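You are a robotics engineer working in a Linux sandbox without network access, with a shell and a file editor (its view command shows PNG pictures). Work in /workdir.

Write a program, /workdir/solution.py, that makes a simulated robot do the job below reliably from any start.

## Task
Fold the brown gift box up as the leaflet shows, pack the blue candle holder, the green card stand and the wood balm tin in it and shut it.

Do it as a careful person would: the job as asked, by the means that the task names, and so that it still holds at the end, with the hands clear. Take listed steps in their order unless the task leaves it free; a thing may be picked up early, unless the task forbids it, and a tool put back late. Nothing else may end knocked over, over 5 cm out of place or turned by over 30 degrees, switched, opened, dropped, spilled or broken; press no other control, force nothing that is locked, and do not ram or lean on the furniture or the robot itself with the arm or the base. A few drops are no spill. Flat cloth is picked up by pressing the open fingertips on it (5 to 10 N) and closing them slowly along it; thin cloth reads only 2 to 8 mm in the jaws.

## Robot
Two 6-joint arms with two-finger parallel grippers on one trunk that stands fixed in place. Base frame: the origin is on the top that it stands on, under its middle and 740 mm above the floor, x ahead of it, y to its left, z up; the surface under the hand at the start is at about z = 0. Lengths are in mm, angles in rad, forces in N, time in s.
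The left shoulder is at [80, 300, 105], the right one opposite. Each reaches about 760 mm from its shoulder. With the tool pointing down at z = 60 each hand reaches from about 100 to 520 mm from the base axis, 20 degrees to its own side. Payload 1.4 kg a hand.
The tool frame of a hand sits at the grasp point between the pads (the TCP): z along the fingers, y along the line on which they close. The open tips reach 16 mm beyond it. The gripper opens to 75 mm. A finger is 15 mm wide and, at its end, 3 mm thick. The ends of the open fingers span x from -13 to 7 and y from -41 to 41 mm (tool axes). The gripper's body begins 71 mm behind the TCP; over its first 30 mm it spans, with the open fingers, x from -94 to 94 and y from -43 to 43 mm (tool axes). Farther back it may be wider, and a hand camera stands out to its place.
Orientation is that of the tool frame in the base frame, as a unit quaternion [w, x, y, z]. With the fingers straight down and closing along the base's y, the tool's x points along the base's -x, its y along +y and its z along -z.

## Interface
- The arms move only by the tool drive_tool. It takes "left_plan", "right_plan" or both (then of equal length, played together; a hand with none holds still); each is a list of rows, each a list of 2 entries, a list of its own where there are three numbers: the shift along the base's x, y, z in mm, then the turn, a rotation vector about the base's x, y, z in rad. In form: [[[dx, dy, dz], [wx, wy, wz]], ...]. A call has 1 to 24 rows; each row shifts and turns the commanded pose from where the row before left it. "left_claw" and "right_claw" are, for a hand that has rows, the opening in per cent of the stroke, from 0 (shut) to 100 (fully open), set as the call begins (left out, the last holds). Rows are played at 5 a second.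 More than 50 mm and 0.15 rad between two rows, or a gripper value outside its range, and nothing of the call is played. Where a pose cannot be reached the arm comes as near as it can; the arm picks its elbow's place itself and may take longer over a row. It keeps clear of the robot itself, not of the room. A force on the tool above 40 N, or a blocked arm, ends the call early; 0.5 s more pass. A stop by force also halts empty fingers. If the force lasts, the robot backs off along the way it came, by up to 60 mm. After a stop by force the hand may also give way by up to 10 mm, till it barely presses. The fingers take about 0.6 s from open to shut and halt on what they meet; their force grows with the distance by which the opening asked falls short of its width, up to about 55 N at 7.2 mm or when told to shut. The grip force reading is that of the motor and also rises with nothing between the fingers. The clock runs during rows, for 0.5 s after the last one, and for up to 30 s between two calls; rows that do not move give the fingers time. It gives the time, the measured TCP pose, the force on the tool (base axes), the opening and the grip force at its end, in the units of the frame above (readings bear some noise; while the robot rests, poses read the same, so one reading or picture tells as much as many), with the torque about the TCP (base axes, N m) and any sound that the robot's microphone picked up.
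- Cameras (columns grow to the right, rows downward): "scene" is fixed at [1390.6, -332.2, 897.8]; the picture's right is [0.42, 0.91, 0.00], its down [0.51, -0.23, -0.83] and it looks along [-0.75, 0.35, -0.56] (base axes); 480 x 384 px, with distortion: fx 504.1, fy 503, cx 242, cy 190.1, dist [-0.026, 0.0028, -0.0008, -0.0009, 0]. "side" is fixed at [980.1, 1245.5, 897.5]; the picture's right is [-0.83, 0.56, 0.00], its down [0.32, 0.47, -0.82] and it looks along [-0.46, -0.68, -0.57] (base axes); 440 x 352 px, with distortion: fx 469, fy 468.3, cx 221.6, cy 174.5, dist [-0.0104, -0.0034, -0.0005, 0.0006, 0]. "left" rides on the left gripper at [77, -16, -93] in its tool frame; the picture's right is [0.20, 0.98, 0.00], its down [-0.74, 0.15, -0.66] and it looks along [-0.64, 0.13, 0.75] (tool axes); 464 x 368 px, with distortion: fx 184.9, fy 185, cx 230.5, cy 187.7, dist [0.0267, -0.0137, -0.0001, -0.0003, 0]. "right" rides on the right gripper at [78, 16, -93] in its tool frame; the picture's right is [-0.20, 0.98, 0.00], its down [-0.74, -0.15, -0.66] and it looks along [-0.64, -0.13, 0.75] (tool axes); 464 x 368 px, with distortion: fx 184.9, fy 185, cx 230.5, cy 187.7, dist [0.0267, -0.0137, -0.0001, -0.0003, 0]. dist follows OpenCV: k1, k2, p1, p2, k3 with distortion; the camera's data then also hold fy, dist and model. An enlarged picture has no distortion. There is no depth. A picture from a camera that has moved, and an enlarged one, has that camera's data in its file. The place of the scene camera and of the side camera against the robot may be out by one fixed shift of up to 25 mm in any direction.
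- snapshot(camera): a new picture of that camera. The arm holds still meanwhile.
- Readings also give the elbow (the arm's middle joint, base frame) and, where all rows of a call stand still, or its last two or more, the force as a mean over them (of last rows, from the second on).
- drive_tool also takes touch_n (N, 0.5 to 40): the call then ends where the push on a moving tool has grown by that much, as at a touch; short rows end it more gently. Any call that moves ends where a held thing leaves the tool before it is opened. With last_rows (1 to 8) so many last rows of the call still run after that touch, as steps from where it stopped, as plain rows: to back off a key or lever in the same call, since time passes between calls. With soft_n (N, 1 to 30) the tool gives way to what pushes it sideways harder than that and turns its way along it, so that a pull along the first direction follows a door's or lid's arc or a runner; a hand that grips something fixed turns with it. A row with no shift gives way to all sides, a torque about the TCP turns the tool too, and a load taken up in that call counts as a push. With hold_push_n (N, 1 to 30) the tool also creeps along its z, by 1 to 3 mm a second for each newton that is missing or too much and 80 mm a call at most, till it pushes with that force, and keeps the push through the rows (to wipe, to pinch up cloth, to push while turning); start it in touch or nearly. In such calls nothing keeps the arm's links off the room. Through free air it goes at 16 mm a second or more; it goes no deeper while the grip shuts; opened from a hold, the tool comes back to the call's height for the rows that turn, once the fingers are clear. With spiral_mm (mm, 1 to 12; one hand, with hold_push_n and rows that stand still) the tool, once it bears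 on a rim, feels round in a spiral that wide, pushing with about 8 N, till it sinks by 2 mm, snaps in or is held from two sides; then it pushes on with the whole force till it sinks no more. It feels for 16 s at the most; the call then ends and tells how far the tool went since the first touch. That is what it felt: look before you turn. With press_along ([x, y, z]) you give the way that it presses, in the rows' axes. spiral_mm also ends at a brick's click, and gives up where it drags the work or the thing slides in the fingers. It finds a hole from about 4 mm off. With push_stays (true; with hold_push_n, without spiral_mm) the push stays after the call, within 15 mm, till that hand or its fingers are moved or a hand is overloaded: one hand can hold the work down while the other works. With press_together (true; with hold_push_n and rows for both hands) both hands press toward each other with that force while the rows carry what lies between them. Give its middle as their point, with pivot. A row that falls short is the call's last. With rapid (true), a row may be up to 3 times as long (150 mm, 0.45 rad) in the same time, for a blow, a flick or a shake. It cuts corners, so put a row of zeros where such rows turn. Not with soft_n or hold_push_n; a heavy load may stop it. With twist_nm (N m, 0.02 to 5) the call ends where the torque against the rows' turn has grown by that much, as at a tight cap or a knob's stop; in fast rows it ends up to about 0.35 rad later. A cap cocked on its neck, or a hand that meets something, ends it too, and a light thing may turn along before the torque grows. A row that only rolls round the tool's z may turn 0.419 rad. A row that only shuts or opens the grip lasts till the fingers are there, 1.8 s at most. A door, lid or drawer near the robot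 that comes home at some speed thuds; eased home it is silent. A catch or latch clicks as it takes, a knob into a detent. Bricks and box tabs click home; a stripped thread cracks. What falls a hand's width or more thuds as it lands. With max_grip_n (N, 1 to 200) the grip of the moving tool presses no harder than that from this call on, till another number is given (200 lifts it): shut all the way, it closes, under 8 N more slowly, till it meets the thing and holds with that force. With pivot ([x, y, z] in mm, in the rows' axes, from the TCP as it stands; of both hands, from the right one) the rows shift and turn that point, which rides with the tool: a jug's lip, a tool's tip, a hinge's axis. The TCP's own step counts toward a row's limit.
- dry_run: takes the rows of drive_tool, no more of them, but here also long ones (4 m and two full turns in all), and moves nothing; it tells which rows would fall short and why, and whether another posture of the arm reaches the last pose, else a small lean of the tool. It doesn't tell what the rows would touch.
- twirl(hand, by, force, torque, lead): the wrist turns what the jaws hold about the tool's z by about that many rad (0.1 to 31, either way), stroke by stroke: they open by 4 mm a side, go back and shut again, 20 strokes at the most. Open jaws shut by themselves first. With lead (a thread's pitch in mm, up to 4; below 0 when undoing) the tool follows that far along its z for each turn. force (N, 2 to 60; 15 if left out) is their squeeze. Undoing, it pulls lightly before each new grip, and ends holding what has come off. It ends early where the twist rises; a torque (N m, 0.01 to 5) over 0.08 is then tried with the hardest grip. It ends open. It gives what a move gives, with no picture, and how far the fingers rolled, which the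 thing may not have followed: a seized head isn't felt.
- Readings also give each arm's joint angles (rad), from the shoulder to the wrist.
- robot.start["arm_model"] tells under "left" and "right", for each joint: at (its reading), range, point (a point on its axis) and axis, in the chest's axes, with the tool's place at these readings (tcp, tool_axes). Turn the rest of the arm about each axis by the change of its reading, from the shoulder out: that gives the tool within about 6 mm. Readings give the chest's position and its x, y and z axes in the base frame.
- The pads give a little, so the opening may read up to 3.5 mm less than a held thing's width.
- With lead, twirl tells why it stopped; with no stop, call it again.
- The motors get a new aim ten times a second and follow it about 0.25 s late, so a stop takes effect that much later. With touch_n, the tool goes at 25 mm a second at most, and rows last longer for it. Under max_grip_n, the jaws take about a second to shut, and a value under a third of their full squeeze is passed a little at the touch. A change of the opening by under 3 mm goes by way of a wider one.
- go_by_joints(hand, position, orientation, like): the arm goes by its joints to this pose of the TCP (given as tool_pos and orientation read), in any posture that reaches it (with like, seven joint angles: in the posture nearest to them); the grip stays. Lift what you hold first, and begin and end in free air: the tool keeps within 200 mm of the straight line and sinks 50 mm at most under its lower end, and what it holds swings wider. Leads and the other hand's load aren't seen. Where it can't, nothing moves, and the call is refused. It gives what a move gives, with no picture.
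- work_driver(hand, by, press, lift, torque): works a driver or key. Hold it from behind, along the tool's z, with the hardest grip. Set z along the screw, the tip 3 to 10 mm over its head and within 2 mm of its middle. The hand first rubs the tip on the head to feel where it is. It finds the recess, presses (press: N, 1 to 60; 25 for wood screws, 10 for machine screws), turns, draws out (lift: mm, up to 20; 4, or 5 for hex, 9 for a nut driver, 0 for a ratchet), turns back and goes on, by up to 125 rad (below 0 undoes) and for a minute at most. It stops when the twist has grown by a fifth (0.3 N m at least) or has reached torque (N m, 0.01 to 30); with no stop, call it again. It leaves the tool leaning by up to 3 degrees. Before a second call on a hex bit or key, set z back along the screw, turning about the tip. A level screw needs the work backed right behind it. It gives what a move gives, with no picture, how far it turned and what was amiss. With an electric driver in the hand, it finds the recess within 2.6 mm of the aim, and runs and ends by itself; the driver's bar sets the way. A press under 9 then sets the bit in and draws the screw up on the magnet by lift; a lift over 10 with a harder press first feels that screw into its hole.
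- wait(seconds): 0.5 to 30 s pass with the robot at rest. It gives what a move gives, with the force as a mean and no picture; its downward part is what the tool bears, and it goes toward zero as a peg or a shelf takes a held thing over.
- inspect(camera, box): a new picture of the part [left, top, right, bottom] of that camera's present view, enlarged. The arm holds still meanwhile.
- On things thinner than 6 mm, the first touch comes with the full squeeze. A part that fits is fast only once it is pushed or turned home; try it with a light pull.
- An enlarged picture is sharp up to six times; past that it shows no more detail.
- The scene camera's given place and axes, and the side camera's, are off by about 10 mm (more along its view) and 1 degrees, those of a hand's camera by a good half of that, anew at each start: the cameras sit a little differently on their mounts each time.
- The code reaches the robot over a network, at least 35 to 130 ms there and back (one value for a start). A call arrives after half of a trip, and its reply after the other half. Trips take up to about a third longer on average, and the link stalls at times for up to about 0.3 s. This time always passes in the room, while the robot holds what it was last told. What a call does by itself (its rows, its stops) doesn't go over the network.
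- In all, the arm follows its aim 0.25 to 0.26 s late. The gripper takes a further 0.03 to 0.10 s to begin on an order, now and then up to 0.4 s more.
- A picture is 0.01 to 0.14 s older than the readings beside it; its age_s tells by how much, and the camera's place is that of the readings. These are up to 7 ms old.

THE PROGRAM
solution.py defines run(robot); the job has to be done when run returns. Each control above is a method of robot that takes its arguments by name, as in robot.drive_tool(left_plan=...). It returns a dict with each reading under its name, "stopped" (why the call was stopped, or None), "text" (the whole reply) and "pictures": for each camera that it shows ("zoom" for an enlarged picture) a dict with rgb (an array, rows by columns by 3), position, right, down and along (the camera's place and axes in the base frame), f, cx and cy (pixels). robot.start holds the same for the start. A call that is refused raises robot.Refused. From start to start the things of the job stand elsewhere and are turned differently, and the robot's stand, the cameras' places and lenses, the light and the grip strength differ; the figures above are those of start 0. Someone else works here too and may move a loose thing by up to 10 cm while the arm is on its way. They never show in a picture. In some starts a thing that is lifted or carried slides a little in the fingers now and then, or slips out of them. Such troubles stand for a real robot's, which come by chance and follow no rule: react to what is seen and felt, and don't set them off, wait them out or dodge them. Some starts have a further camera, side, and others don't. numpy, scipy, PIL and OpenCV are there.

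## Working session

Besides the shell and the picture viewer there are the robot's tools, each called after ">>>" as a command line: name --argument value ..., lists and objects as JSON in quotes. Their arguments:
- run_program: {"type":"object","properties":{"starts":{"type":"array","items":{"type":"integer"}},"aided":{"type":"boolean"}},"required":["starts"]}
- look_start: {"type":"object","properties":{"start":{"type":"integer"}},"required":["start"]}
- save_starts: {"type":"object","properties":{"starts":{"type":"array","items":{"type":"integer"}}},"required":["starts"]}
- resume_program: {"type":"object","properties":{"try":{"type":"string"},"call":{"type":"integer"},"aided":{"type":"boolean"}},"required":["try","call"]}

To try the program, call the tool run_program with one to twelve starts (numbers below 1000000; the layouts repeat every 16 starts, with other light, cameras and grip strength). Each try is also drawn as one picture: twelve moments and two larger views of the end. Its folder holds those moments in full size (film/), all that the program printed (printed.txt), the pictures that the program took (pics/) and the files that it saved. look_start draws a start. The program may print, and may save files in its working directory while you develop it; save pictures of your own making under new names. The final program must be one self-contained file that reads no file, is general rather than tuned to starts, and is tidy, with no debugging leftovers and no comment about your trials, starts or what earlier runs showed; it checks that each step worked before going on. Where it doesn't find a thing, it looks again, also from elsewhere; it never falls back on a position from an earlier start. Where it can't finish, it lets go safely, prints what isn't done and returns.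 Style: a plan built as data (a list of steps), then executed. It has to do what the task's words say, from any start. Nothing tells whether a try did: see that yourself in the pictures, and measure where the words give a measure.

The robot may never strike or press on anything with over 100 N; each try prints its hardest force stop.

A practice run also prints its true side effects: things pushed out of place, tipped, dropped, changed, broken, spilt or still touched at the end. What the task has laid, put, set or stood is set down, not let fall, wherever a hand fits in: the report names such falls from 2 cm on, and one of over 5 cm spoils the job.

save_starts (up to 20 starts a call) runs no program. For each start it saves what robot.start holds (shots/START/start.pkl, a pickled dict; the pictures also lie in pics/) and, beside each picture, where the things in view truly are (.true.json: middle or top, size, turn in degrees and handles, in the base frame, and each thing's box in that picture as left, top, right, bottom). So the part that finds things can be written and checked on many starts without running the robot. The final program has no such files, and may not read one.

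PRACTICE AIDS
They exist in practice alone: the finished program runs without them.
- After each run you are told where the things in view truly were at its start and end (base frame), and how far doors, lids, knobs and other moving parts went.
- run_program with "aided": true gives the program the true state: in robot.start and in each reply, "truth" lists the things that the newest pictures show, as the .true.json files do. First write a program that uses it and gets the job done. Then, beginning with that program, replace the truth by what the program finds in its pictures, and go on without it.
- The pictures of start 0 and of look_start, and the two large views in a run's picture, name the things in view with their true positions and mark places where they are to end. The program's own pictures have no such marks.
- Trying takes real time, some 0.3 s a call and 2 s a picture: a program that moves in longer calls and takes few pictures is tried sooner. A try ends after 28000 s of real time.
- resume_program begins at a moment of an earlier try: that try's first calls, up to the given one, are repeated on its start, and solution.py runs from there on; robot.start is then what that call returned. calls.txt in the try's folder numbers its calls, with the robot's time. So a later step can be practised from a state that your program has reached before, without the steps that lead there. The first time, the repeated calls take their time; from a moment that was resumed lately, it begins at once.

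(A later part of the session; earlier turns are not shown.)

```bash
cd /workdir && cat src/10_base.py src/20_carton.py src/50_look.py
```

```text
"""Folds the gift box, packs the candle holder, the card stand and the balm tin, and shuts it.

Lengths are in mm, forces in N, fold angles in degrees and joint angles in rad.
Poses are 4 x 4 matrices.
"""
import re
from collections import namedtuple
from contextlib import suppress
from functools import lru_cache
from itertools import product

import cv2
import numpy as np
from scipy.optimize import least_squares
from scipy.spatial.transform import Rotation

X, Y, Z = np.eye(3)
LEFT, RIGHT = "left", "right"


class Trouble(Exception):
    """A step did not work."""


# ---------------------------------------------------------------- geometry

def sin(degrees):
    return np.sin(np.radians(degrees))


def cos(degrees):
    return np.cos(np.radians(degrees))


def bearing(vector):
    return np.degrees(np.arctan2(vector[1], vector[0]))


def wrapped(degrees, period=360):
    return (degrees + period / 2) % period - period / 2


def stages(start, end, step):
    """Values from just after start up to end, at most a step apart."""
    return np.linspace(start, end, int(abs(end - start) / step) + 2)[1:]


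def unit(vector):
    vector = np.asarray(vector, float)
    return vector / (np.linalg.norm(vector, axis=-1, keepdims=True) + 1e-12)


def cross(a, b):
    a, b = np.asarray(a), np.asarray(b)
    return a[..., [1, 2, 0]] * b[..., [2, 0, 1]] - a[..., [2, 0, 1]] * b[..., [1, 2, 0]]


def pose(position=(0, 0, 0), axes=np.eye(3)):
    result = np.eye(4)
    result[:3, :3], result[:3, 3] = axes, position
    return result


def shift(x=0, y=0, z=0):
    return pose((x, y, z))


def turn(axis, degrees, point=(0, 0, 0)):
    """The rotation about a line through a point."""
    x, y, z = axis
    skew = np.array([[0, -z, y], [z, 0, -x], [-y, x, 0]])
    angle = np.radians(degrees)
    axes = np.eye(3) + np.sin(angle) * skew + (1 - np.cos(angle)) * skew @ skew
    return pose(point - axes @ point, axes)


def twist(six):
    return pose(six[:3], Rotation.from_rotvec(six[3:]).as_matrix())


def untwist(frame):
    return np.r_[frame[:3, 3], Rotation.from_matrix(frame[:3, :3]).as_rotvec()]


def inverse(frame):
    return pose(-frame[:3, :3].T @ frame[:3, 3], frame[:3, :3].T)


def carry(frame, points):
    return np.asarray(points, float) @ frame[:3, :3].T + frame[:3, 3]


def difference(start, end):
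    """Shift and rotation vector, in the outer axes, that lead from one pose to another."""
    return untwist(pose(end[:3, 3] - start[:3, 3], end[:3, :3] @ start[:3, :3].T))


def advance(frame, six):
    return pose(frame[:3, 3] + six[:3], twist(six)[:3, :3] @ frame[:3, :3])


def squared_up(columns):
    return Rotation.from_matrix(np.array(columns, float).T).as_matrix()


def on_table(x, y, heading):
    return shift(x, y) @ turn(Z, heading)


DOWN = turn(Y, 180)


# ---------------------------------------------------------------- arms

JOINTS = [0, 1, 3, 4, 5, 6]
STIFFNESS = np.array([200, 200, 200, 16, 14, 12])  # N m per rad
WRIST_PLAY = 0.0042  # rad to either side
WRIST_ROOM = 0.06  # rad kept off the end of the wrist's pitch
STRETCHED = 0.3  # rad of the elbow, under which the arm is too nearly straight
TIP = 16  # from the TCP to the fingertips
OPEN = 75
# Spread of what the readings hide: joint offsets, the arm's mount and the camera's mount.
ERROR_SPREAD = np.r_[0.008, 0.012, 0.008, [0.035] * 3, [4] * 3, [0.011] * 3, [4] * 3, [0.007] * 3]


class Arm:
    """Kinematics of one arm, with the errors that its readings do not show."""

    def __init__(self, start, side):
        model, chest = start["arm_model"][side], np.array(start["chest position"])
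        self.side = side
        self.home = np.array(model["at"])[JOINTS]
        self.limits = np.array(model["range"])[JOINTS]
        self.points = np.array(model["point"])[JOINTS] + chest
        self.axes = unit(np.array(model["axis"])[JOINTS])
        self.tool = pose(np.array(model["tcp"]) + chest, squared_up(model["tool_axes"]))
        self.errors = np.zeros(len(ERROR_SPREAD))
        self.take(start)
        self.aim = self.joints
        self.mount = inverse(self.forward(self.joints)) @ View(start["pictures"][side]).frame

    def take(self, reply):
        w, *xyz = reply[self.side + "_orientation"]
        tool = pose(reply[self.side + "_tool_pos"], Rotation.from_quat([*xyz, w]).as_matrix())
        self.joints = self.solve(tool, np.array(reply[self.side + "_joint angles"])[JOINTS])
        self.opening = reply[self.side + "_opening"]
        self.force = np.array(reply[self.side + "_contact_force"])

    def chain(self, joints):
        """The tool's pose, and a point on and the direction of each joint's axis."""
        frame, points, axes = np.eye(4), [], []
        for point, axis, angle in zip(self.points, self.axes, np.degrees(joints - self.home)):
            points.append(carry(frame, point))
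            axes.append(frame[:3, :3] @ axis)
            frame = frame @ turn(axis, angle, point)
        return frame @ self.tool, np.array(points), np.array(axes)

    def forward(self, joints):
        return self.chain(joints)[0]

    def solve(self, target, joints):
        for _ in range(60):
            tool, points, axes = self.chain(joints)
            miss = difference(tool, target) * [1, 1, 1, 200, 200, 200]
            if np.linalg.norm(miss) < 0.03:
                break
            slope = np.hstack([cross(axes, tool[:3, 3] - points), 200 * axes])
            step = np.linalg.solve(slope @ slope.T + 20 * np.eye(6), slope @ miss)
            joints = joints + step * min(1, 0.4 / np.abs(step).max())
        return joints

    def room(self, target):
        """By how many degrees the joints stay off their ends with the tool at a pose."""
        joints = self.solve(inverse(self.stand) @ target, self.home)
        miss = np.linalg.norm(difference(self.stand @ self.forward(joints), target)[:3])
        joints = joints - self.errors[:6]
        return np.degrees(np.minimum(joints - self.limits[:, 0], self.limits[:, 1] - joints).min()) - 20 * miss

    def held(self, position, out=0, aside=0, roll=0):
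        """The tool pointing down, leant away from the shoulder and aside, and rolled."""
        return (pose(position) @ turn(Z, bearing(position - self.points[0])) @ turn(Y, -out) @ turn(X, aside)
                @ turn(Z, roll) @ DOWN)

    def hidden(self, joints):
        """How far the links stand from what the motors read: offsets, and play taken up by weight."""
        tool, points, axes = self.chain(joints)
        weight_at = 0.37 * points[5] + 0.63 * carry(tool, (-44, 0, -90))
        levers = (cross(weight_at - points[3:5], -Z) * axes[3:5]).sum(1)
        return self.errors[:6] + np.r_[0, 0, 0, WRIST_PLAY * np.tanh(levers / 5), 0]

    @property
    def stand(self):
        return pose(self.points[0]) @ twist(self.errors[6:12]) @ pose(-self.points[0])

    def true_tool(self, joints=None):
        joints = self.joints if joints is None else joints
        return self.stand @ self.forward(joints + self.hidden(joints))

    def true_camera(self, joints):
        return self.true_tool(joints) @ self.mount @ twist(self.errors[12:])

    def order(self, target, near, force=(0, 0, 0)):
        """The motor angles at which the tool truly stands at a pose while its tips exert a force.

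        Where the arm does not bend or stretch that far, the tool leans about its tips.
        """
        target = inverse(self.stand) @ target
        for _ in range(25):
            joints = self.solve(target, near)
            tool, points, axes = self.chain(joints)
            excess = joints[3] + max(0, -self.errors[3]) + WRIST_ROOM - self.limits[3, 1]
            if joints[2] < STRETCHED and joints[3] > 0.5:
                excess = max(excess, 0.06)
            if excess < 0.003:
                break
            target = turn(axes[3], -np.degrees(min(0.1, 0.6 * excess)), carry(target, TIP * Z)) @ target
        torques = cross(axes, carry(tool, TIP * Z) - points) @ np.asarray(force) / 1000
        motors = joints - self.hidden(joints)
        low, high = self.limits.T + [[0.01], [-0.01]]
        if np.linalg.norm(difference(tool, target)[:3]) > 8 or np.abs(motors - np.clip(motors, low, high)).max() > 0.15:
            raise Trouble(f"the {self.side} hand does not reach there")
        return np.clip(motors + torques / STIFFNESS, low, high)


# ---------------------------------------------------------------- the carton

CARD = 3.0  # thickness


def both_halves(half):
    return half + [(u, -v) for u, v in reversed(half)]


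def list_panels():
    """name: (parent, point on the crease, direction away from it, outline) on the flat blank.

    The origin is the middle of the floor; x leads to the front wall and y to the side marked +.
    """
    panels = {
        "floor": (None, (0, 0), (1, 0), both_halves([(81.5, 86.5), (-81.5, 86.5)])),
        "front": ("floor", (81.5, 0), (1, 0), both_halves([(130.7, 88.2), (81.5, 88.2)])),
        "top": ("front", (130.7, 0), (1, 0), both_halves([(137.4, 84), (130.7, 84)])),
        "inner": ("top", (137.4, 0), (1, 0),
                  both_halves([(184, 30), (187, 32), (187, 64), (184, 66), (184, 81.3), (137.4, 84)])),
        "back": ("floor", (-81.5, 0), (-1, 0), both_halves([(-81.5, 86.6), (-131, 86.6)])),
        "lid": ("back", (-131, 0), (-1, 0), both_halves([(-131, 82.3), (-282.5, 82.3)])),
        "flap": ("lid", (-282.5, 0), (-1, 0), both_halves([(-282.5, 77), (-322.8, 65.5)])),
    }
    paired = {
        "side": ("floor", (0, 86.5), (0, 1), [(78.4, 86.5), (78.4, 135.8), (-78.4, 135.8), (-78.4, 86.5)]),
        "front ear": ("side", (78.4, 86.5), (1, 0),
                      [(78.4, 90), (137.7, 90), (137.7, 124), (118, 133.7), (78.4, 133.7)]),
        "back ear": ("side", (-78.4, 86.5), (-1, 0),
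                     [(-78.4, 133.7), (-114.5, 133.7), (-134, 123.7), (-134, 90), (-78.4, 90)]),
        "wing": ("lid", (-206, 82.3), (0, 1),
                 [(-137, 82.3), (-138.6, 90.5), (-144, 99), (-153, 107), (-165.5, 115.5), (-181.4, 123),
                  (-260, 123), (-275.5, 82.3)]),
    }
    for mark, sign in (("+", 1), ("-", -1)):
        for name, (parent, (u, v), (du, dv), outline) in paired.items():
            panels[name + mark] = (parent + mark if parent in paired else parent, (u, sign * v),
                                   (du, sign * dv), [(a, sign * b) for a, b in outline][::sign])
    return panels


PANELS = list_panels()
NAMES = list(PANELS)
SLOTS = [[(72.6, v - 18.5), (72.6, v + 18.5), (77.3, v + 18.5), (77.3, v - 18.5)] for v in (48, -48)]


def depth(name):
    """How far a panel reaches out from its crease."""
    _, point, outward, outline = PANELS[name]
    return ((np.array(outline) - point) @ outward).max()


@lru_cache(maxsize=256)
def bend(name, angle):
    _, point, outward, _ = PANELS[name]
    return turn(cross([*outward, 0], Z), angle, np.array([*point, CARD / 2]))


class Blank:
    """The flat blank: which panel lies where, and points along the edges of the panels."""

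    def __init__(self):
        self.map = np.full((1400, 1400), -1, np.int16)
        outlines = [(i, panel[3]) for i, panel in enumerate(PANELS.values())]
        for index, outline in outlines + [(-1, slot) for slot in SLOTS]:
            cv2.fillPoly(self.map, [np.round(2 * np.array(outline) + 700).astype(np.int32)], index)
        samples = []
        for index, outline in outlines + [(0, slot) for slot in SLOTS]:
            for a, b in zip(np.array(outline, float), np.roll(outline, -1, 0)):
                count = int(np.linalg.norm(b - a) / 4)
                samples += [(index, *(a + (b - a) * (k + 0.5) / count), CARD, *unit(b - a), 0) for k in range(count)]
        samples = np.array(samples)
        beyond = self.panel_at(samples[:, 1:4] + cross(samples[:, 4:], Z))
        kept = (beyond < 0) | (np.arange(len(beyond)) % 2 == 0)
        self.owner, self.points, self.along = samples[kept, 0].astype(int), samples[kept, 1:4], samples[kept, 4:]
        self.outward = cross(self.along, Z)
        self.cut = beyond[kept] < 0
        self.crease = np.where(self.cut, 0, np.maximum(self.owner, beyond[kept]))

    def panel_at(self, points):
        cells = np.clip(np.round(2 * points[..., :2] + 700), 0, 1399).astype(int)
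        return self.map[cells[..., 1], cells[..., 0]]


BLANK = Blank()


class Carton:
    """Where the carton lies and how far each crease is folded."""

    def __init__(self, place, folds=None):
        self.place = np.array(place, float)
        self.folds = dict(folds or dict.fromkeys(PANELS, 0.0))

    @property
    def frame(self):
        return on_table(*self.place)

    def at(self, u, v, z):
        return carry(self.frame, (u, v, z))

    def way(self, u, v, z):
        return self.frame[:3, :3] @ (u, v, z)

    def folded(self, folds):
        return Carton(self.place, {**self.folds, **folds})

    def panel(self, name, angle=None):
        """Takes points of the flat blank to where this panel has them."""
        if name == "floor":
            return self.frame
        return self.panel(PANELS[name][0]) @ bend(name, self.folds[name] if angle is None else angle)

    def crease(self, name, angle=None):
        """A panel's own frame: origin on its crease, x out along it, z off its inner face."""
        _, point, outward, _ = PANELS[name]
        return self.panel(name, angle) @ shift(*point, CARD / 2) @ turn(Z, bearing(outward))

    def panels(self):
        frames = {"floor": self.frame}
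        for name in NAMES[1:]:
            frames[name] = frames[PANELS[name][0]] @ bend(name, self.folds[name])
        return np.array(list(frames.values()))
# ---------------------------------------------------------------- looking

# Postures (position, lean out, lean aside, roll) that show the work area and bend every joint differently.
SURVEY = {
    LEFT: [((460, 370, 170), 25, -40, -90), ((410, 300, 130), 0, 20, -115), ((300, 220, 130), 10, 40, -105),
           ((340, 210, 110), 30, 0, -40), ((450, 240, 140), 15, 25, 5), ((470, 270, 140), 15, 5, -5),
           ((330, 380, 110), 30, -35, 50), ((340, 240, 120), 15, -45, 100), ((400, 180, 90), -5, -15, 110),
           ((350, 310, 100), 30, 15, 50), ((460, 130, 150), 25, 40, 85), ((380, 280, 110), 55, 0, 110)],
    RIGHT: [((310, 130, 180), 50, 35, 90), ((540, 120, 170), 50, 35, 90), ((290, 190, 160), 30, 30, 75),
            ((380, 140, 120), 20, -5, 80), ((280, 170, 90), 20, -30, 65), ((350, 190, 100), 35, -25, 60),
            ((440, 120, 120), 50, 45, -90), ((320, 80, 170), 30, 35, -110), ((320, 100, 160), 15, 10, -110),
            ((370, 200, 200), 45, -25, -105), ((320, 120, 140), 65, -10, -95), ((320, 90, 150), 75, 40, -110)],
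}
# Pairs of postures (lean out, lean aside, roll) from which the left hand looks; the later ones are second looks.
LOOKOUTS = [[(12, -8, -70), (12, 12, 70)], [(8, -18, -40), (8, 22, 40)], [(14, 10, -95), (14, -8, 95)]]


LOCKED_FOLDS = ["front", "top", "inner", "side+", "side-", "front ear+", "front ear-"]
LID_SLANTS = [(22, 2), (36, 5), (80, 52), (84, 65), (86, 78), (90, 90)]  # how the back wall and the lid may rest
GOOD_SHARE = 0.53


class Watcher:
    """Keeps track of the carton."""

    def __init__(self, robot):
        self.hands = Hands(robot)
        self.carton = None
        self.watched = None
        self.overlap = None  # where on the blank something lies over its rim

    @property
    def locked(self):
        """Whether both tabs have been heard to click home."""
        return self.hands.clicks >= 2

    def picture(self, side):
        self.hands.wait()
        return HandView(self.hands.robot.snapshot(camera=side)["pictures"][side], self.hands.arms[side])

    def survey(self):
        """Finds the flat blank, and learns from it where the hands truly are."""
        hands, views = self.hands, []
        for side, postures in SURVEY.items():
            for posture in postures:
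                hands.swing(side, hands.arms[side].held(*posture), OPEN)
                views.append(self.picture(side))
            hands.park(side)
        blank = self.learn(views)
        again = locate(self.views_of(blank.at(-20, 0, 20), LOOKOUTS[0]), blank)
        if again.share < GOOD_SHARE or np.linalg.norm(again.carton.place - blank.place) > 5:
            raise Trouble("the blank has moved")
        self.carton, covered = blank, overlaid(views, blank)
        if len(covered) > 5:
            self.overlap = carry(inverse(blank.frame), np.median(covered, 0))

    def learn(self, views):
        def matches(blank, views):
            return [Match([view], blank, camera=(14, 0.04)) for view in views]

        blank = max(blank_candidates(views), key=lambda blank: sum(m.count for m in matches(blank, views[:12:2])))
        good = [(view, match) for view, match in zip(views, matches(blank, views)) if match.share > GOOD_SHARE]
        arms = list(self.hands.arms.values())
        if any(sum(view.arm is arm for view, _ in good) < 7 for arm in arms):
            raise Trouble("too few pictures show the blank")
        return calibrate(arms, good, blank)

    def lookout(self, target, posture):
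        """The left tool where its camera sees a point well clear of the fingers."""
        arm = self.hands.arms[LEFT]
        tool = arm.held(target, *posture)
        return pose(target - carry(tool @ arm.mount @ turn(X, 20), 260 * Z)) @ tool

    def views_of(self, target, postures):
        hands, views = self.hands, []
        tools = [self.lookout(np.array(target), posture) for posture in postures]
        for tool in sorted(tools, key=lambda tool: np.linalg.norm(difference(hands.goals[LEFT], tool)[3:])):
            hands.swing(LEFT, tool, OPEN)
            if not views:
                hands.align(LEFT)
            views.append(self.picture(LEFT))
        return views

    def fit(self, views, names):
        guess = self.carton.folded(dict.fromkeys(LOCKED_FOLDS * self.locked, 89.5))
        loose = [name for name in NAMES[1:] if not (self.locked and name in LOCKED_FOLDS) and (
            name in names or abs(guess.folds[name]) > 3 or "ear" in name and guess.folds[PANELS[name][0]] > 75)]
        slants = LID_SLANTS if "lid" in names else []
        return measure(views, [guess] + [guess.folded(dict(zip(LONG_FOLDS, s))) for s in slants], loose, names)

    def look(self, *names, doubt=False):
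        """Measures the carton anew, the named panels above all; in doubt it looks again from elsewhere."""
        middles = [self.carton.crease(name)[:3, 3] for name in names or ["floor"]]
        target = (self.carton.at(-20, 0, 40) + np.mean(middles, 0)) / 2
        bent = [*names, *(name for name, angle in self.carton.folds.items() if angle > 15)]
        views, match = [], None
        for postures in LOOKOUTS:
            try:
                views += self.views_of(target, postures)
            except Trouble:
                self.hands.let_go(LEFT)
            if len(views) > 2 * doubt:
                match = self.fit(views, bent if len(views) > 2 else names)
                if match.share > GOOD_SHARE:
                    break
        if not match or match.share < 0.35:
            raise Trouble("the box is not to be seen")
        self.carton, self.watched = match.carton, names
```

```bash
cd /workdir && cat src/60_fold.py
```

```text
# ---------------------------------------------------------------- folding

# Places (x, y, heading) where the hands reach each part of the work, and ways there that clear the tray and the leaflet.
TURNING_WAY = [(428, 245, 2), (555, 228, -5), (577, 203, -20), (592, 200, -35), (602, 215, -50), (590, 258, -62),
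               (545, 302, -75), (465, 310, -90)]
FRONT_PLACE = (398, 298, -107)
LID_PLACE = (258, 220, -148)
TO_LID_PLACE = [(350, 235, -122), LID_PLACE]
PACKING_PLACE = (322, 218, -172)


def tips(crease, angle, out, off=0, roll=90, pitch=0):
    """The tool in line with a panel folded by an angle, its tips so far out from the crease."""
    return (crease @ turn(Y, 90 - angle) @ shift(off, 0, out) @ turn(X, pitch) @ turn(Z, roll)
            @ shift(z=TIP) @ DOWN)


def pointing(position, along, edge, corner=0):
    """The tool with its tips at a point, its fingers along one direction and their straight edge toward another."""
    across = unit(cross(along, edge))
    return pose(position, np.array([cross(across, unit(along)), across, unit(along)]).T) @ shift(-corner, 0, -TIP)


def on_hem(front, top, inner, out):
    """The u and z of a point on the outer face of the inner wall."""
    hem = Carton((0, 0, 0)).folded({"front": front, "top": top, "inner": inner})
    return carry(hem.crease("inner"), (out, 0, -CARD / 2))[::2]


class Folder(Watcher):
    """Folds the blank up. Card springs back, so each crease is bent well past where it is to stay."""

    pinned = None

    def easiest(self, choices, poses):
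        """The first choice whose poses the left arm reaches with ease, or else the best one."""
        return max(choices, key=lambda choice: min(13, *map(self.hands.arms[LEFT].room, poses(*choice))))

    def crease(self, name, alongs, lean=55):
        """Pinches a flap between its crease and its edge, and leans it over."""
        hands, rest, inside = self.hands, max(0, self.carton.folds[name]), 5
        span = depth(name) * cos(rest) + inside
        # A flap that stands up well is clamped between the pads; a low one is only held by its edge.
        width, down = (14, (0, 0, -13)) if rest > 35 else (span - 2, (0, 0, -14.5))
        crease = self.carton.crease(name, 0) @ shift(-inside, 0, CARD / 2)
        along, roll = self.easiest([(a, r) for a in alongs for r in (90, -90)], lambda a, r: [
            tips(crease @ shift(y=a), angle, 0, span / 2, r) for angle in (87, 90 + lean)])

        def at(angle, opening, out=0):
            return tips(crease @ shift(y=along), 90 + angle, out, opening / 2, roll)

        hands.swing(LEFT, at(-2.5, span + 7, 66), span + 7)
        hands.move(LEFT, at(-2.5, span + 7, 5), pace=20)
        hands.settle(LEFT)
        hands.move(LEFT, at(-2.5, span + 7), force=down, pace=4)
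        hands.move(LEFT, *[at(-2.5, w) for w in np.linspace(span, width, 4)], force=down, claw=0, max_grip_n=30)
        hands.move(LEFT, *[at(angle, width) for angle in stages(0, 25, 4)], force=down)
        back = 25
        if rest > 20 or hands.arms[LEFT].opening > depth(name) - 14:
            hands.move(LEFT, *[at(angle, width) for angle in stages(25, lean, 5)], force=down)
            self.carton.folds[name] = 70 if rest > 35 else rest + 21
            back = max(0, 0.57 * (rest + lean - 12) - rest)
            hands.move(LEFT, *[at(angle, width) for angle in stages(lean, back, 7)], force=down)
        hands.move(LEFT, at(back, width, 2))
        hands.move(LEFT, at(back, span, 4), claw=span + 14, max_grip_n=200)
        hands.move(LEFT, at(back, span, 25), at(0, span, 66))

    def hold_wall(self, walls, places=()):
        """Takes whichever of some standing walls can best be held on the way through some places."""
        def at(name, along, roll, place=self.carton.place, out=24, off=0):
            return tips(Carton(place).crease(name) @ shift(y=along), 90, out, off, roll)

        hands = self.hands
        hold = self.easiest([(name, along, roll) for name, along in walls for roll in (90, -90)],
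                            lambda *hold: [at(*hold, place) for place in (self.carton.place, *places)])
        overhang = depth(hold[0]) * cos(self.carton.folds[hold[0]])
        hands.swing(LEFT, at(*hold, out=70, off=0.7 * overhang), 34 + overhang / 2)
        hands.move(LEFT, at(*hold, off=0.7 * overhang), pace=15)
        hands.move(LEFT, at(*hold, out=25), claw=0, pace=5)
        hands.grasp(LEFT, "wall", 0.8, 13)
        hands.move(LEFT, at(*hold, out=26.5))

    def release_wall(self):
        self.hands.move(LEFT, self.hands.goals[LEFT] @ shift(z=1.5))
        self.hands.claw(LEFT, 34)
        self.hands.move(LEFT, self.hands.goals[LEFT] @ shift(z=-45))

    def slide(self, places):
        """Slides the carton, which the left hand holds, along the table."""
        hands = self.hands
        hold, path = inverse(self.carton.frame) @ hands.goals[LEFT], []
        for start, end in zip([self.carton.place, *np.array(places)], np.array(places)):
            parts = stages(0, 1, 1 / (1e-6 + np.abs((end - start) / [14, 14, 4]).max()))
            path += [on_table(*start + part * (end - start)) @ hold for part in parts]
        try:
            hands.move(LEFT, *path, carrying=True)
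        finally:
            frame = hands.goals[LEFT] @ inverse(hold)
            self.carton.place = np.array([*frame[:2, 3], bearing(frame[:, 0])])

    def away_from(self, place):
        """How far the carton is from a place; a degree counts as 2.5 mm."""
        x, y, heading = self.carton.place - place
        return np.linalg.norm([x, y, 2.5 * wrapped(heading)])

    def right_side(self, name):
        self.hold_wall([(name, 0)])
        self.release_wall()

    def bring(self, way):
        """Takes the carton by a wall and slides it along what is left of a way."""
        way = way[np.argmin([self.away_from(place) for place in way]):]
        self.carton.place[2] = way[0][2] + wrapped(self.carton.place[2] - way[0][2])
        self.unpin()
        standing = [name for name in ("side+", "side-") if self.carton.folds[name] > 45] or ["side-"]
        self.hold_wall(product(standing, (0, 35, -35, -58)), way)
        self.slide(way)
        self.release_wall()

    def draw_out(self):
        """The left hand pinches cloth that lies over the blank's rim, and the right one draws the blank away."""
        hands, carton, left = self.hands, self.carton, self.hands.arms[LEFT]
        away, ahead = carton.way(*unit(self.overlap * [-1, -1, 0])), left.held((250, 260, 130))
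        pinch = tips(on_table(*(carton.at(*self.overlap) - 16 * away)[:2], bearing(away)), 101, 6, 0, -50)
        above, grip = shift(z=105) @ pinch, tips(carton.crease("side-", 0) @ shift(y=20), 65, 16, 0, 90, 20)

        def pull(length, force):
            hands.play({LEFT: hands.route(LEFT, [pinch], -force * away, 6),
                        RIGHT: hands.route(RIGHT, [pose(length * away + 2 * Z) @ grip], force * away, 6)})
            return (pinch - left.true_tool())[:3, 3] @ away > 15

        hands.swing(LEFT, ahead, 44)
        try:
            hands.swing(LEFT, above @ turn(Z, 40))
            hands.swing(RIGHT, grip @ shift(z=-50), 40)
            hands.move(RIGHT, grip, pace=15)
            hands.move(LEFT, above, shift(z=17) @ pinch, pace=15)
            hands.move(LEFT, shift(z=-3) @ pinch, force=(0, 0, -3), pace=5)
            for opening in (32, 20, 10):
                hands.claw(LEFT, opening)
            hands.grasp(LEFT, "cloth", 1.5, 20)
            hands.move(LEFT, pinch)
            hands.grasp(RIGHT, "side", 0.8, 13)
            freed = any(pull(25 + 2 * force, force) for force in stages(0, 30, 2.5)) and left.opening > 1.5
            pull(75 * freed, 0)
            if freed:
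                carton.place[:2] += 80 * away[:2]
                self.overlap = None
        finally:
            hands.let_go(RIGHT)
            hands.park(RIGHT)
            hands.claw(LEFT, 30)
            hands.move(LEFT, above, above @ turn(Z, 40), pace=15)
            hands.swing(LEFT, ahead)

    def from_front(self, u, v, z, tilt, opening=0, roll=-90):
        """The right tool as it comes from the front, its lower fingertip at a place on the carton."""
        return (self.carton.frame @ shift(u, v, z) @ turn(Y, tilt) @ shift(-opening / 2 - 3, 0, TIP)
                @ turn(Z, roll) @ DOWN)

    def from_above(self, u, v, z, lean=0, opening=0):
        """The left tool with its jaws along the carton, its hinder fingertip at a place on it."""
        return tips(self.carton.frame @ shift(u, v, z), 90 + lean, 0, opening / 2)

    def pin(self, v, force=10):
        """Holds the carton down at its front with the right hand."""
        hands = self.hands
        u, z, tilt = (62, 52, 78) if self.carton.folds["front"] > 75 else (168, 3, 48)
        if self.pinned != v:
            hands.rise(RIGHT, 80)
            hands.swing(RIGHT, self.from_front(max(u, 140), v, 80, tilt), 0)
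            hands.move(RIGHT, self.from_front(u, v, z + 10, tilt), pace=20)
        hands.move(RIGHT, self.from_front(u, v, z, tilt) if self.pinned != v else hands.goals[RIGHT],
                   force=(0, 0, -force), pace=5)
        self.pinned = v

    def unpin(self):
        was_on_wall, self.pinned = self.pinned and self.carton.folds["front"] > 75, None
        if was_on_wall:
            tool = self.hands.goals[RIGHT]
            self.hands.move(RIGHT, shift(z=10) @ tool, pose(self.carton.way(130, 0, 25)) @ tool)
        self.hands.park(RIGHT)

    def let_go(self):
        self.hands.let_go(LEFT)
        self.hands.let_go(RIGHT)
        with suppress(Trouble):
            self.hands.park(LEFT)
        with suppress(Trouble):
            self.unpin()

    def press_side(self, name):
        """Presses a side far over with the fingertips, so that it springs back to upright."""
        hands, crease = self.hands, self.carton.crease(name, 0) @ shift(y=-25 * PANELS[name][2][1])

        def on(angle, roll):
            return tips(crease @ turn(Y, -angle) @ shift(42, 0, -CARD / 2) @ turn(Y, angle), 90, 0, 3, roll)

        def pressing(angles, force):
            return [(on(angle, roll), -crease[:3, :3] @ [np.interp(angle, (60, 110, 160), (0, 3, force / 3)), 0,
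                                                         np.interp(angle, (90, 130, 160), (0, 4, force))])
                    for angle in angles]

        roll, = self.easiest([(90,), (-90,)], lambda r: [on(60, r), on(160, r)])
        start, force = min(55, self.carton.folds[name] - 20), 15
        self.pin(-40)
        hands.swing(LEFT, shift(z=45) @ on(start, roll), 0)
        hands.move(LEFT, on(start, roll))
        hands.move(LEFT, *pressing([*stages(start, 130, 8), *stages(130, 160, 5)], force))
        for _ in range(4):
            force += np.clip(0.6 * (33 - np.linalg.norm(hands.arms[LEFT].force)), -3, 1.5)
            try:
                hands.move(LEFT, *pressing([145, 130, 125, 132, *stages(132, 160, 4)], force))
            except Trouble:
                force -= 4
                self.pin(-40)
        hands.move(LEFT, *pressing(stages(150, 75, 7), 8), shift(z=30) @ on(70, roll))
        self.carton.folds[name] = 85

    def turn_ear(self, name, goal=166):
        """Takes an ear by its upper edge and turns it in about its crease."""
        hands, carton, side = self.hands, self.carton, PANELS[name][0]
        end, sign = PANELS[name][2][0], PANELS[side][2][1]

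        def at(angle, flip, upright=91, up=0, off=0):
            ear = carton.folded({side: upright}).panel(name, angle)
            return ear @ pose([end * (118 + 6 * flip), sign * (116 + TIP + up), CARD / 2 - off],
                              squared_up([flip * end * X, flip * end * sign * Z, -sign * Y]))

        start, flip = self.easiest([(max(a, carton.folds[name]), f) for a in (-10, 0, 10, 20) for f in (-1, 1)],
                                   lambda a, f: [at(angle, f) for angle in (a, 90, goal)])
        gap, upright = depth(name) * sin(start - carton.folds[name]), (carton.folds[side] + 90) / 2
        self.pin(50 if name == "front ear-" else -40)
        hands.swing(LEFT, at(start, flip, upright, 38, 0.7 * gap), 28 + gap)
        hands.move(LEFT, at(start, flip, upright, 0, 0.7 * gap), pace=15)
        hands.move(LEFT, at(start, flip), claw=0, pace=6)
        hands.grasp(LEFT, "ear", 0.8, 6)
        hands.move(LEFT, *[at(angle, flip) for angle in stages(start, goal, 7.3)])
        hands.move(LEFT, *[at(angle, flip) for angle in stages(goal, 95, 7.3)])
        hands.claw(LEFT, 28)
        hands.move(LEFT, at(90, flip, up=45))
        carton.folds[name] = 85

    def sweep_ear(self, name):
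        """Sweeps a back ear round against its side with the fingertips."""
        hands, carton = self.hands, self.carton
        end, sign = PANELS[name][2][0], PANELS[PANELS[name][0]][2][1]
        hinge = carton.at(*PANELS[name][1], 25)

        def onward(angle):
            return carton.way(-end * sin(angle), -sign * cos(angle), 0)

        def at(angle):
            lean = np.interp(angle, (0, 90, 180), (0, 0, 14 * (sign > 0)))
            edge = sign * onward(np.clip(angle - 90, *sorted((0, 90 * sign))))
            return pointing(hinge + 38 * onward(angle - 90) - 4.5 * onward(angle),
                            sin(lean) * onward(angle) - cos(lean) * Z, edge, 2)

        start = carton.folds[name] - 30
        hands.swing(LEFT, shift(z=50) @ at(start), 0)
        self.pin(-45)
        hands.move(LEFT, at(start), pace=20)
        hands.move(LEFT, *[(at(a), onward(a) * (1.5 if a < 170 else 3)) for a in stages(start, 176, 7)])
        hands.move(LEFT, *[at(a) for a in stages(176, 72, 7)], shift(z=50) @ at(72))
        carton.folds[name] = 90

    def reach_under_front(self):
        """Lifts the carton a little, so that the right fingers can slip under the inner wall."""
        hands = self.hands
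        self.pinned = None
        hands.rise(RIGHT, 70)
        hands.swing(RIGHT, self.from_front(230, -45, 75, 45), 0)
        self.hold_wall([("side+", -30)])
        hold, frame = hands.goals[LEFT], self.carton.frame
        hands.move(LEFT, frame @ turn(Y, -2.6, np.array([-280, 0, 0])) @ inverse(frame) @ hold, carrying=True)
        hands.move(RIGHT, *[self.from_front(u, -45, z, 45) for u, z in ((230, 45), (200, 7), (170, 5))], pace=12)
        hands.move(LEFT, shift(z=1.5) @ hold)
        self.release_wall()

    def roll_front(self):
        """Raises the front wall and rolls the inner wall over the front ears."""
        hands = self.hands

        def pushing(front, top, inner, tilt, way, force):
            u, z = on_hem(front, top, inner, 28)
            return (self.from_front(u + 3 * cos(tilt), -45, z - 3 * sin(tilt), tilt),
                    self.carton.way(-sin(way), 0, cos(way)) * force)

        def on_ears(z, roll):
            ends = [carry(self.carton.crease(ear), (46, 0, 0)) for ear in ("back ear+", "back ear-")]
            middle = np.mean(ends, 0)
            return tips(on_table(*middle[:2], bearing(ends[0] - ends[1]) - 90), 90, z, 0, roll) @ shift(2)

        self.reach_under_front()
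        self.look("front")
        hands.swing(LEFT, self.from_above(-30, 0, 70, 20), 0)
        hands.move(LEFT, self.from_above(-30, 0, 9, 20))
        hands.move(LEFT, self.from_above(-30, 0, 4, 20), force=self.carton.way(2, 0, -22), pace=4)
        hands.move(RIGHT, *[pushing(angle, 7, 7, 50, angle + 14, 1.5) for angle in stages(0, 88, 10)], pace=12)
        hands.move(RIGHT, pushing(91, 22, 12, 55, 140, 4), pushing(91, 42, 10, 55, 165, 4), pace=8)

        # Pressing on the back ears holds the sides upright, so that the front ears lie low.
        roll, = self.easiest([(0,), (180,)], lambda r: [on_ears(40, r)])
        hands.move(LEFT, self.from_above(-30, 0, 9, 20), self.from_above(-30, 0, 75, 20))
        hands.swing(LEFT, on_ears(75, roll), OPEN)
        hands.move(LEFT, on_ears(50, roll))
        hands.move(LEFT, on_ears(41, roll), force=(0, 0, -13), pace=4)
        hands.move(RIGHT, pushing(89, 18, 8, 55, 130, 2), pace=8)
        hands.move(RIGHT, pushing(90, 42, 10, 55, 165, 4), pushing(90, 60, 10, 55, 175, 5), pace=8)
        hands.move(RIGHT, pushing(89, 78, 10, 55, 180, 5), pushing(89, 85, 20, 55, 180, 6), pace=6)
        hands.move(LEFT, on_ears(75, roll))

        # The left jaws take the roll over and close on it.
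        hands.swing(LEFT, self.from_above(0, 27, 85, 10, 48), 48)
        hands.move(LEFT, self.from_above(47, 27, 60, 3, 48))
        hands.move(LEFT, self.from_above(47, 27, 41, 3, 48), force=(0, 0, -6), pace=6)
        hands.move(LEFT, self.from_above(50, 27, 35, 0, 36), force=(0, 0, -6), pace=6, claw=36)
        hands.move(RIGHT, hands.goals[RIGHT] @ shift(z=-150))
        for inner in (50, 60):
            u, z = on_hem(89, 88, inner, 31)
            hands.move(LEFT, self.from_above(u, 27, z, 0, 85 - u), claw=85 - u, force=(0, 0, -4), pace=6)
        self.carton.folds.update(front=90, top=70, inner=106)
        self.drive_tabs()

    def lock_front(self):
        self.unpin()
        self.hands.swing(LEFT, self.from_above(44, 27, 70, 0, 46), 46)
        self.hands.move(LEFT, self.from_above(44, 27, 25, 0, 46), pace=10)
        self.drive_tabs()

    def drive_tabs(self):
        """The left jaws squeeze the double wall flat while the right hand presses its tabs into the slots."""
        hands = self.hands
        hands.move(LEFT, self.from_above(54, 27, 8, 0, 31), claw=31, force=(0, 0, -2), pace=5)
        hands.move(LEFT, self.from_above(77, 27, 7, 0, 10), claw=0, pace=4)
        hands.grasp(LEFT, "double wall", 6, 16)
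        self.pin(-45, 19)
        hands.claw(LEFT, 0, 9)
        hands.claw(LEFT, 40)
        hands.move(LEFT, self.from_above(62, 27, 76, 0, 40), self.from_above(0, 27, 90, 10, 40))
        self.pin(-45)
        self.carton.folds.update(top=93, inner=86)

    def on_wing(self, back, pitch=5, out=16):
        folds = self.carton.folds
        lid = self.carton.folded({"back": back, "lid": folds["lid"] + (back - folds["back"]) / 20})
        return tips(lid.crease("wing-", 0) @ shift(y=10), 72, out, 0, -90, pitch)

    def hold_wing(self, pitch=5):
        """Takes the lid by a wing, and slides the box to where it is packed and shut."""
        back = self.carton.folds["back"]
        self.hands.swing(LEFT, self.on_wing(back, pitch, 66), 40)
        self.hands.move(LEFT, self.on_wing(back, pitch), pace=15)
        self.hands.grasp(LEFT, "wing", 0.8, 6)
        if self.away_from(PACKING_PLACE) > 24:
            self.carton.place[2] = PACKING_PLACE[2] + wrapped(self.carton.place[2] - PACKING_PLACE[2])
            self.slide([PACKING_PLACE])

    def raise_back(self):
        """Stands the back wall up by a wing of the lid, while the right hand holds the floor down."""
        hands = self.hands
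        self.unpin()
        self.hold_wing()
        pin = pointing(self.carton.at(35, 5, 3), self.carton.way(-0.05, -0.55, -1), self.carton.way(1, 0, 0))
        hands.swing(RIGHT, shift(z=90) @ pin, 0)
        hands.move(RIGHT, shift(z=8) @ pin, pace=20)
        hands.move(RIGHT, pin, force=(0, 0, -13), pace=4)
        hands.move(LEFT, *[self.on_wing(a) for a in stages(self.carton.folds["back"], 73, 5)], carrying=True)
        hands.move(LEFT, *[self.on_wing(a) for a in stages(73, 32, 6)], carrying=True)
        hands.move(RIGHT, shift(z=8) @ pin, shift(z=90) @ pin)
        self.unpin()
        hands.claw(LEFT, 28)
        hands.move(LEFT, self.on_wing(32, out=66))
        self.carton.folds["back"] = 21
```

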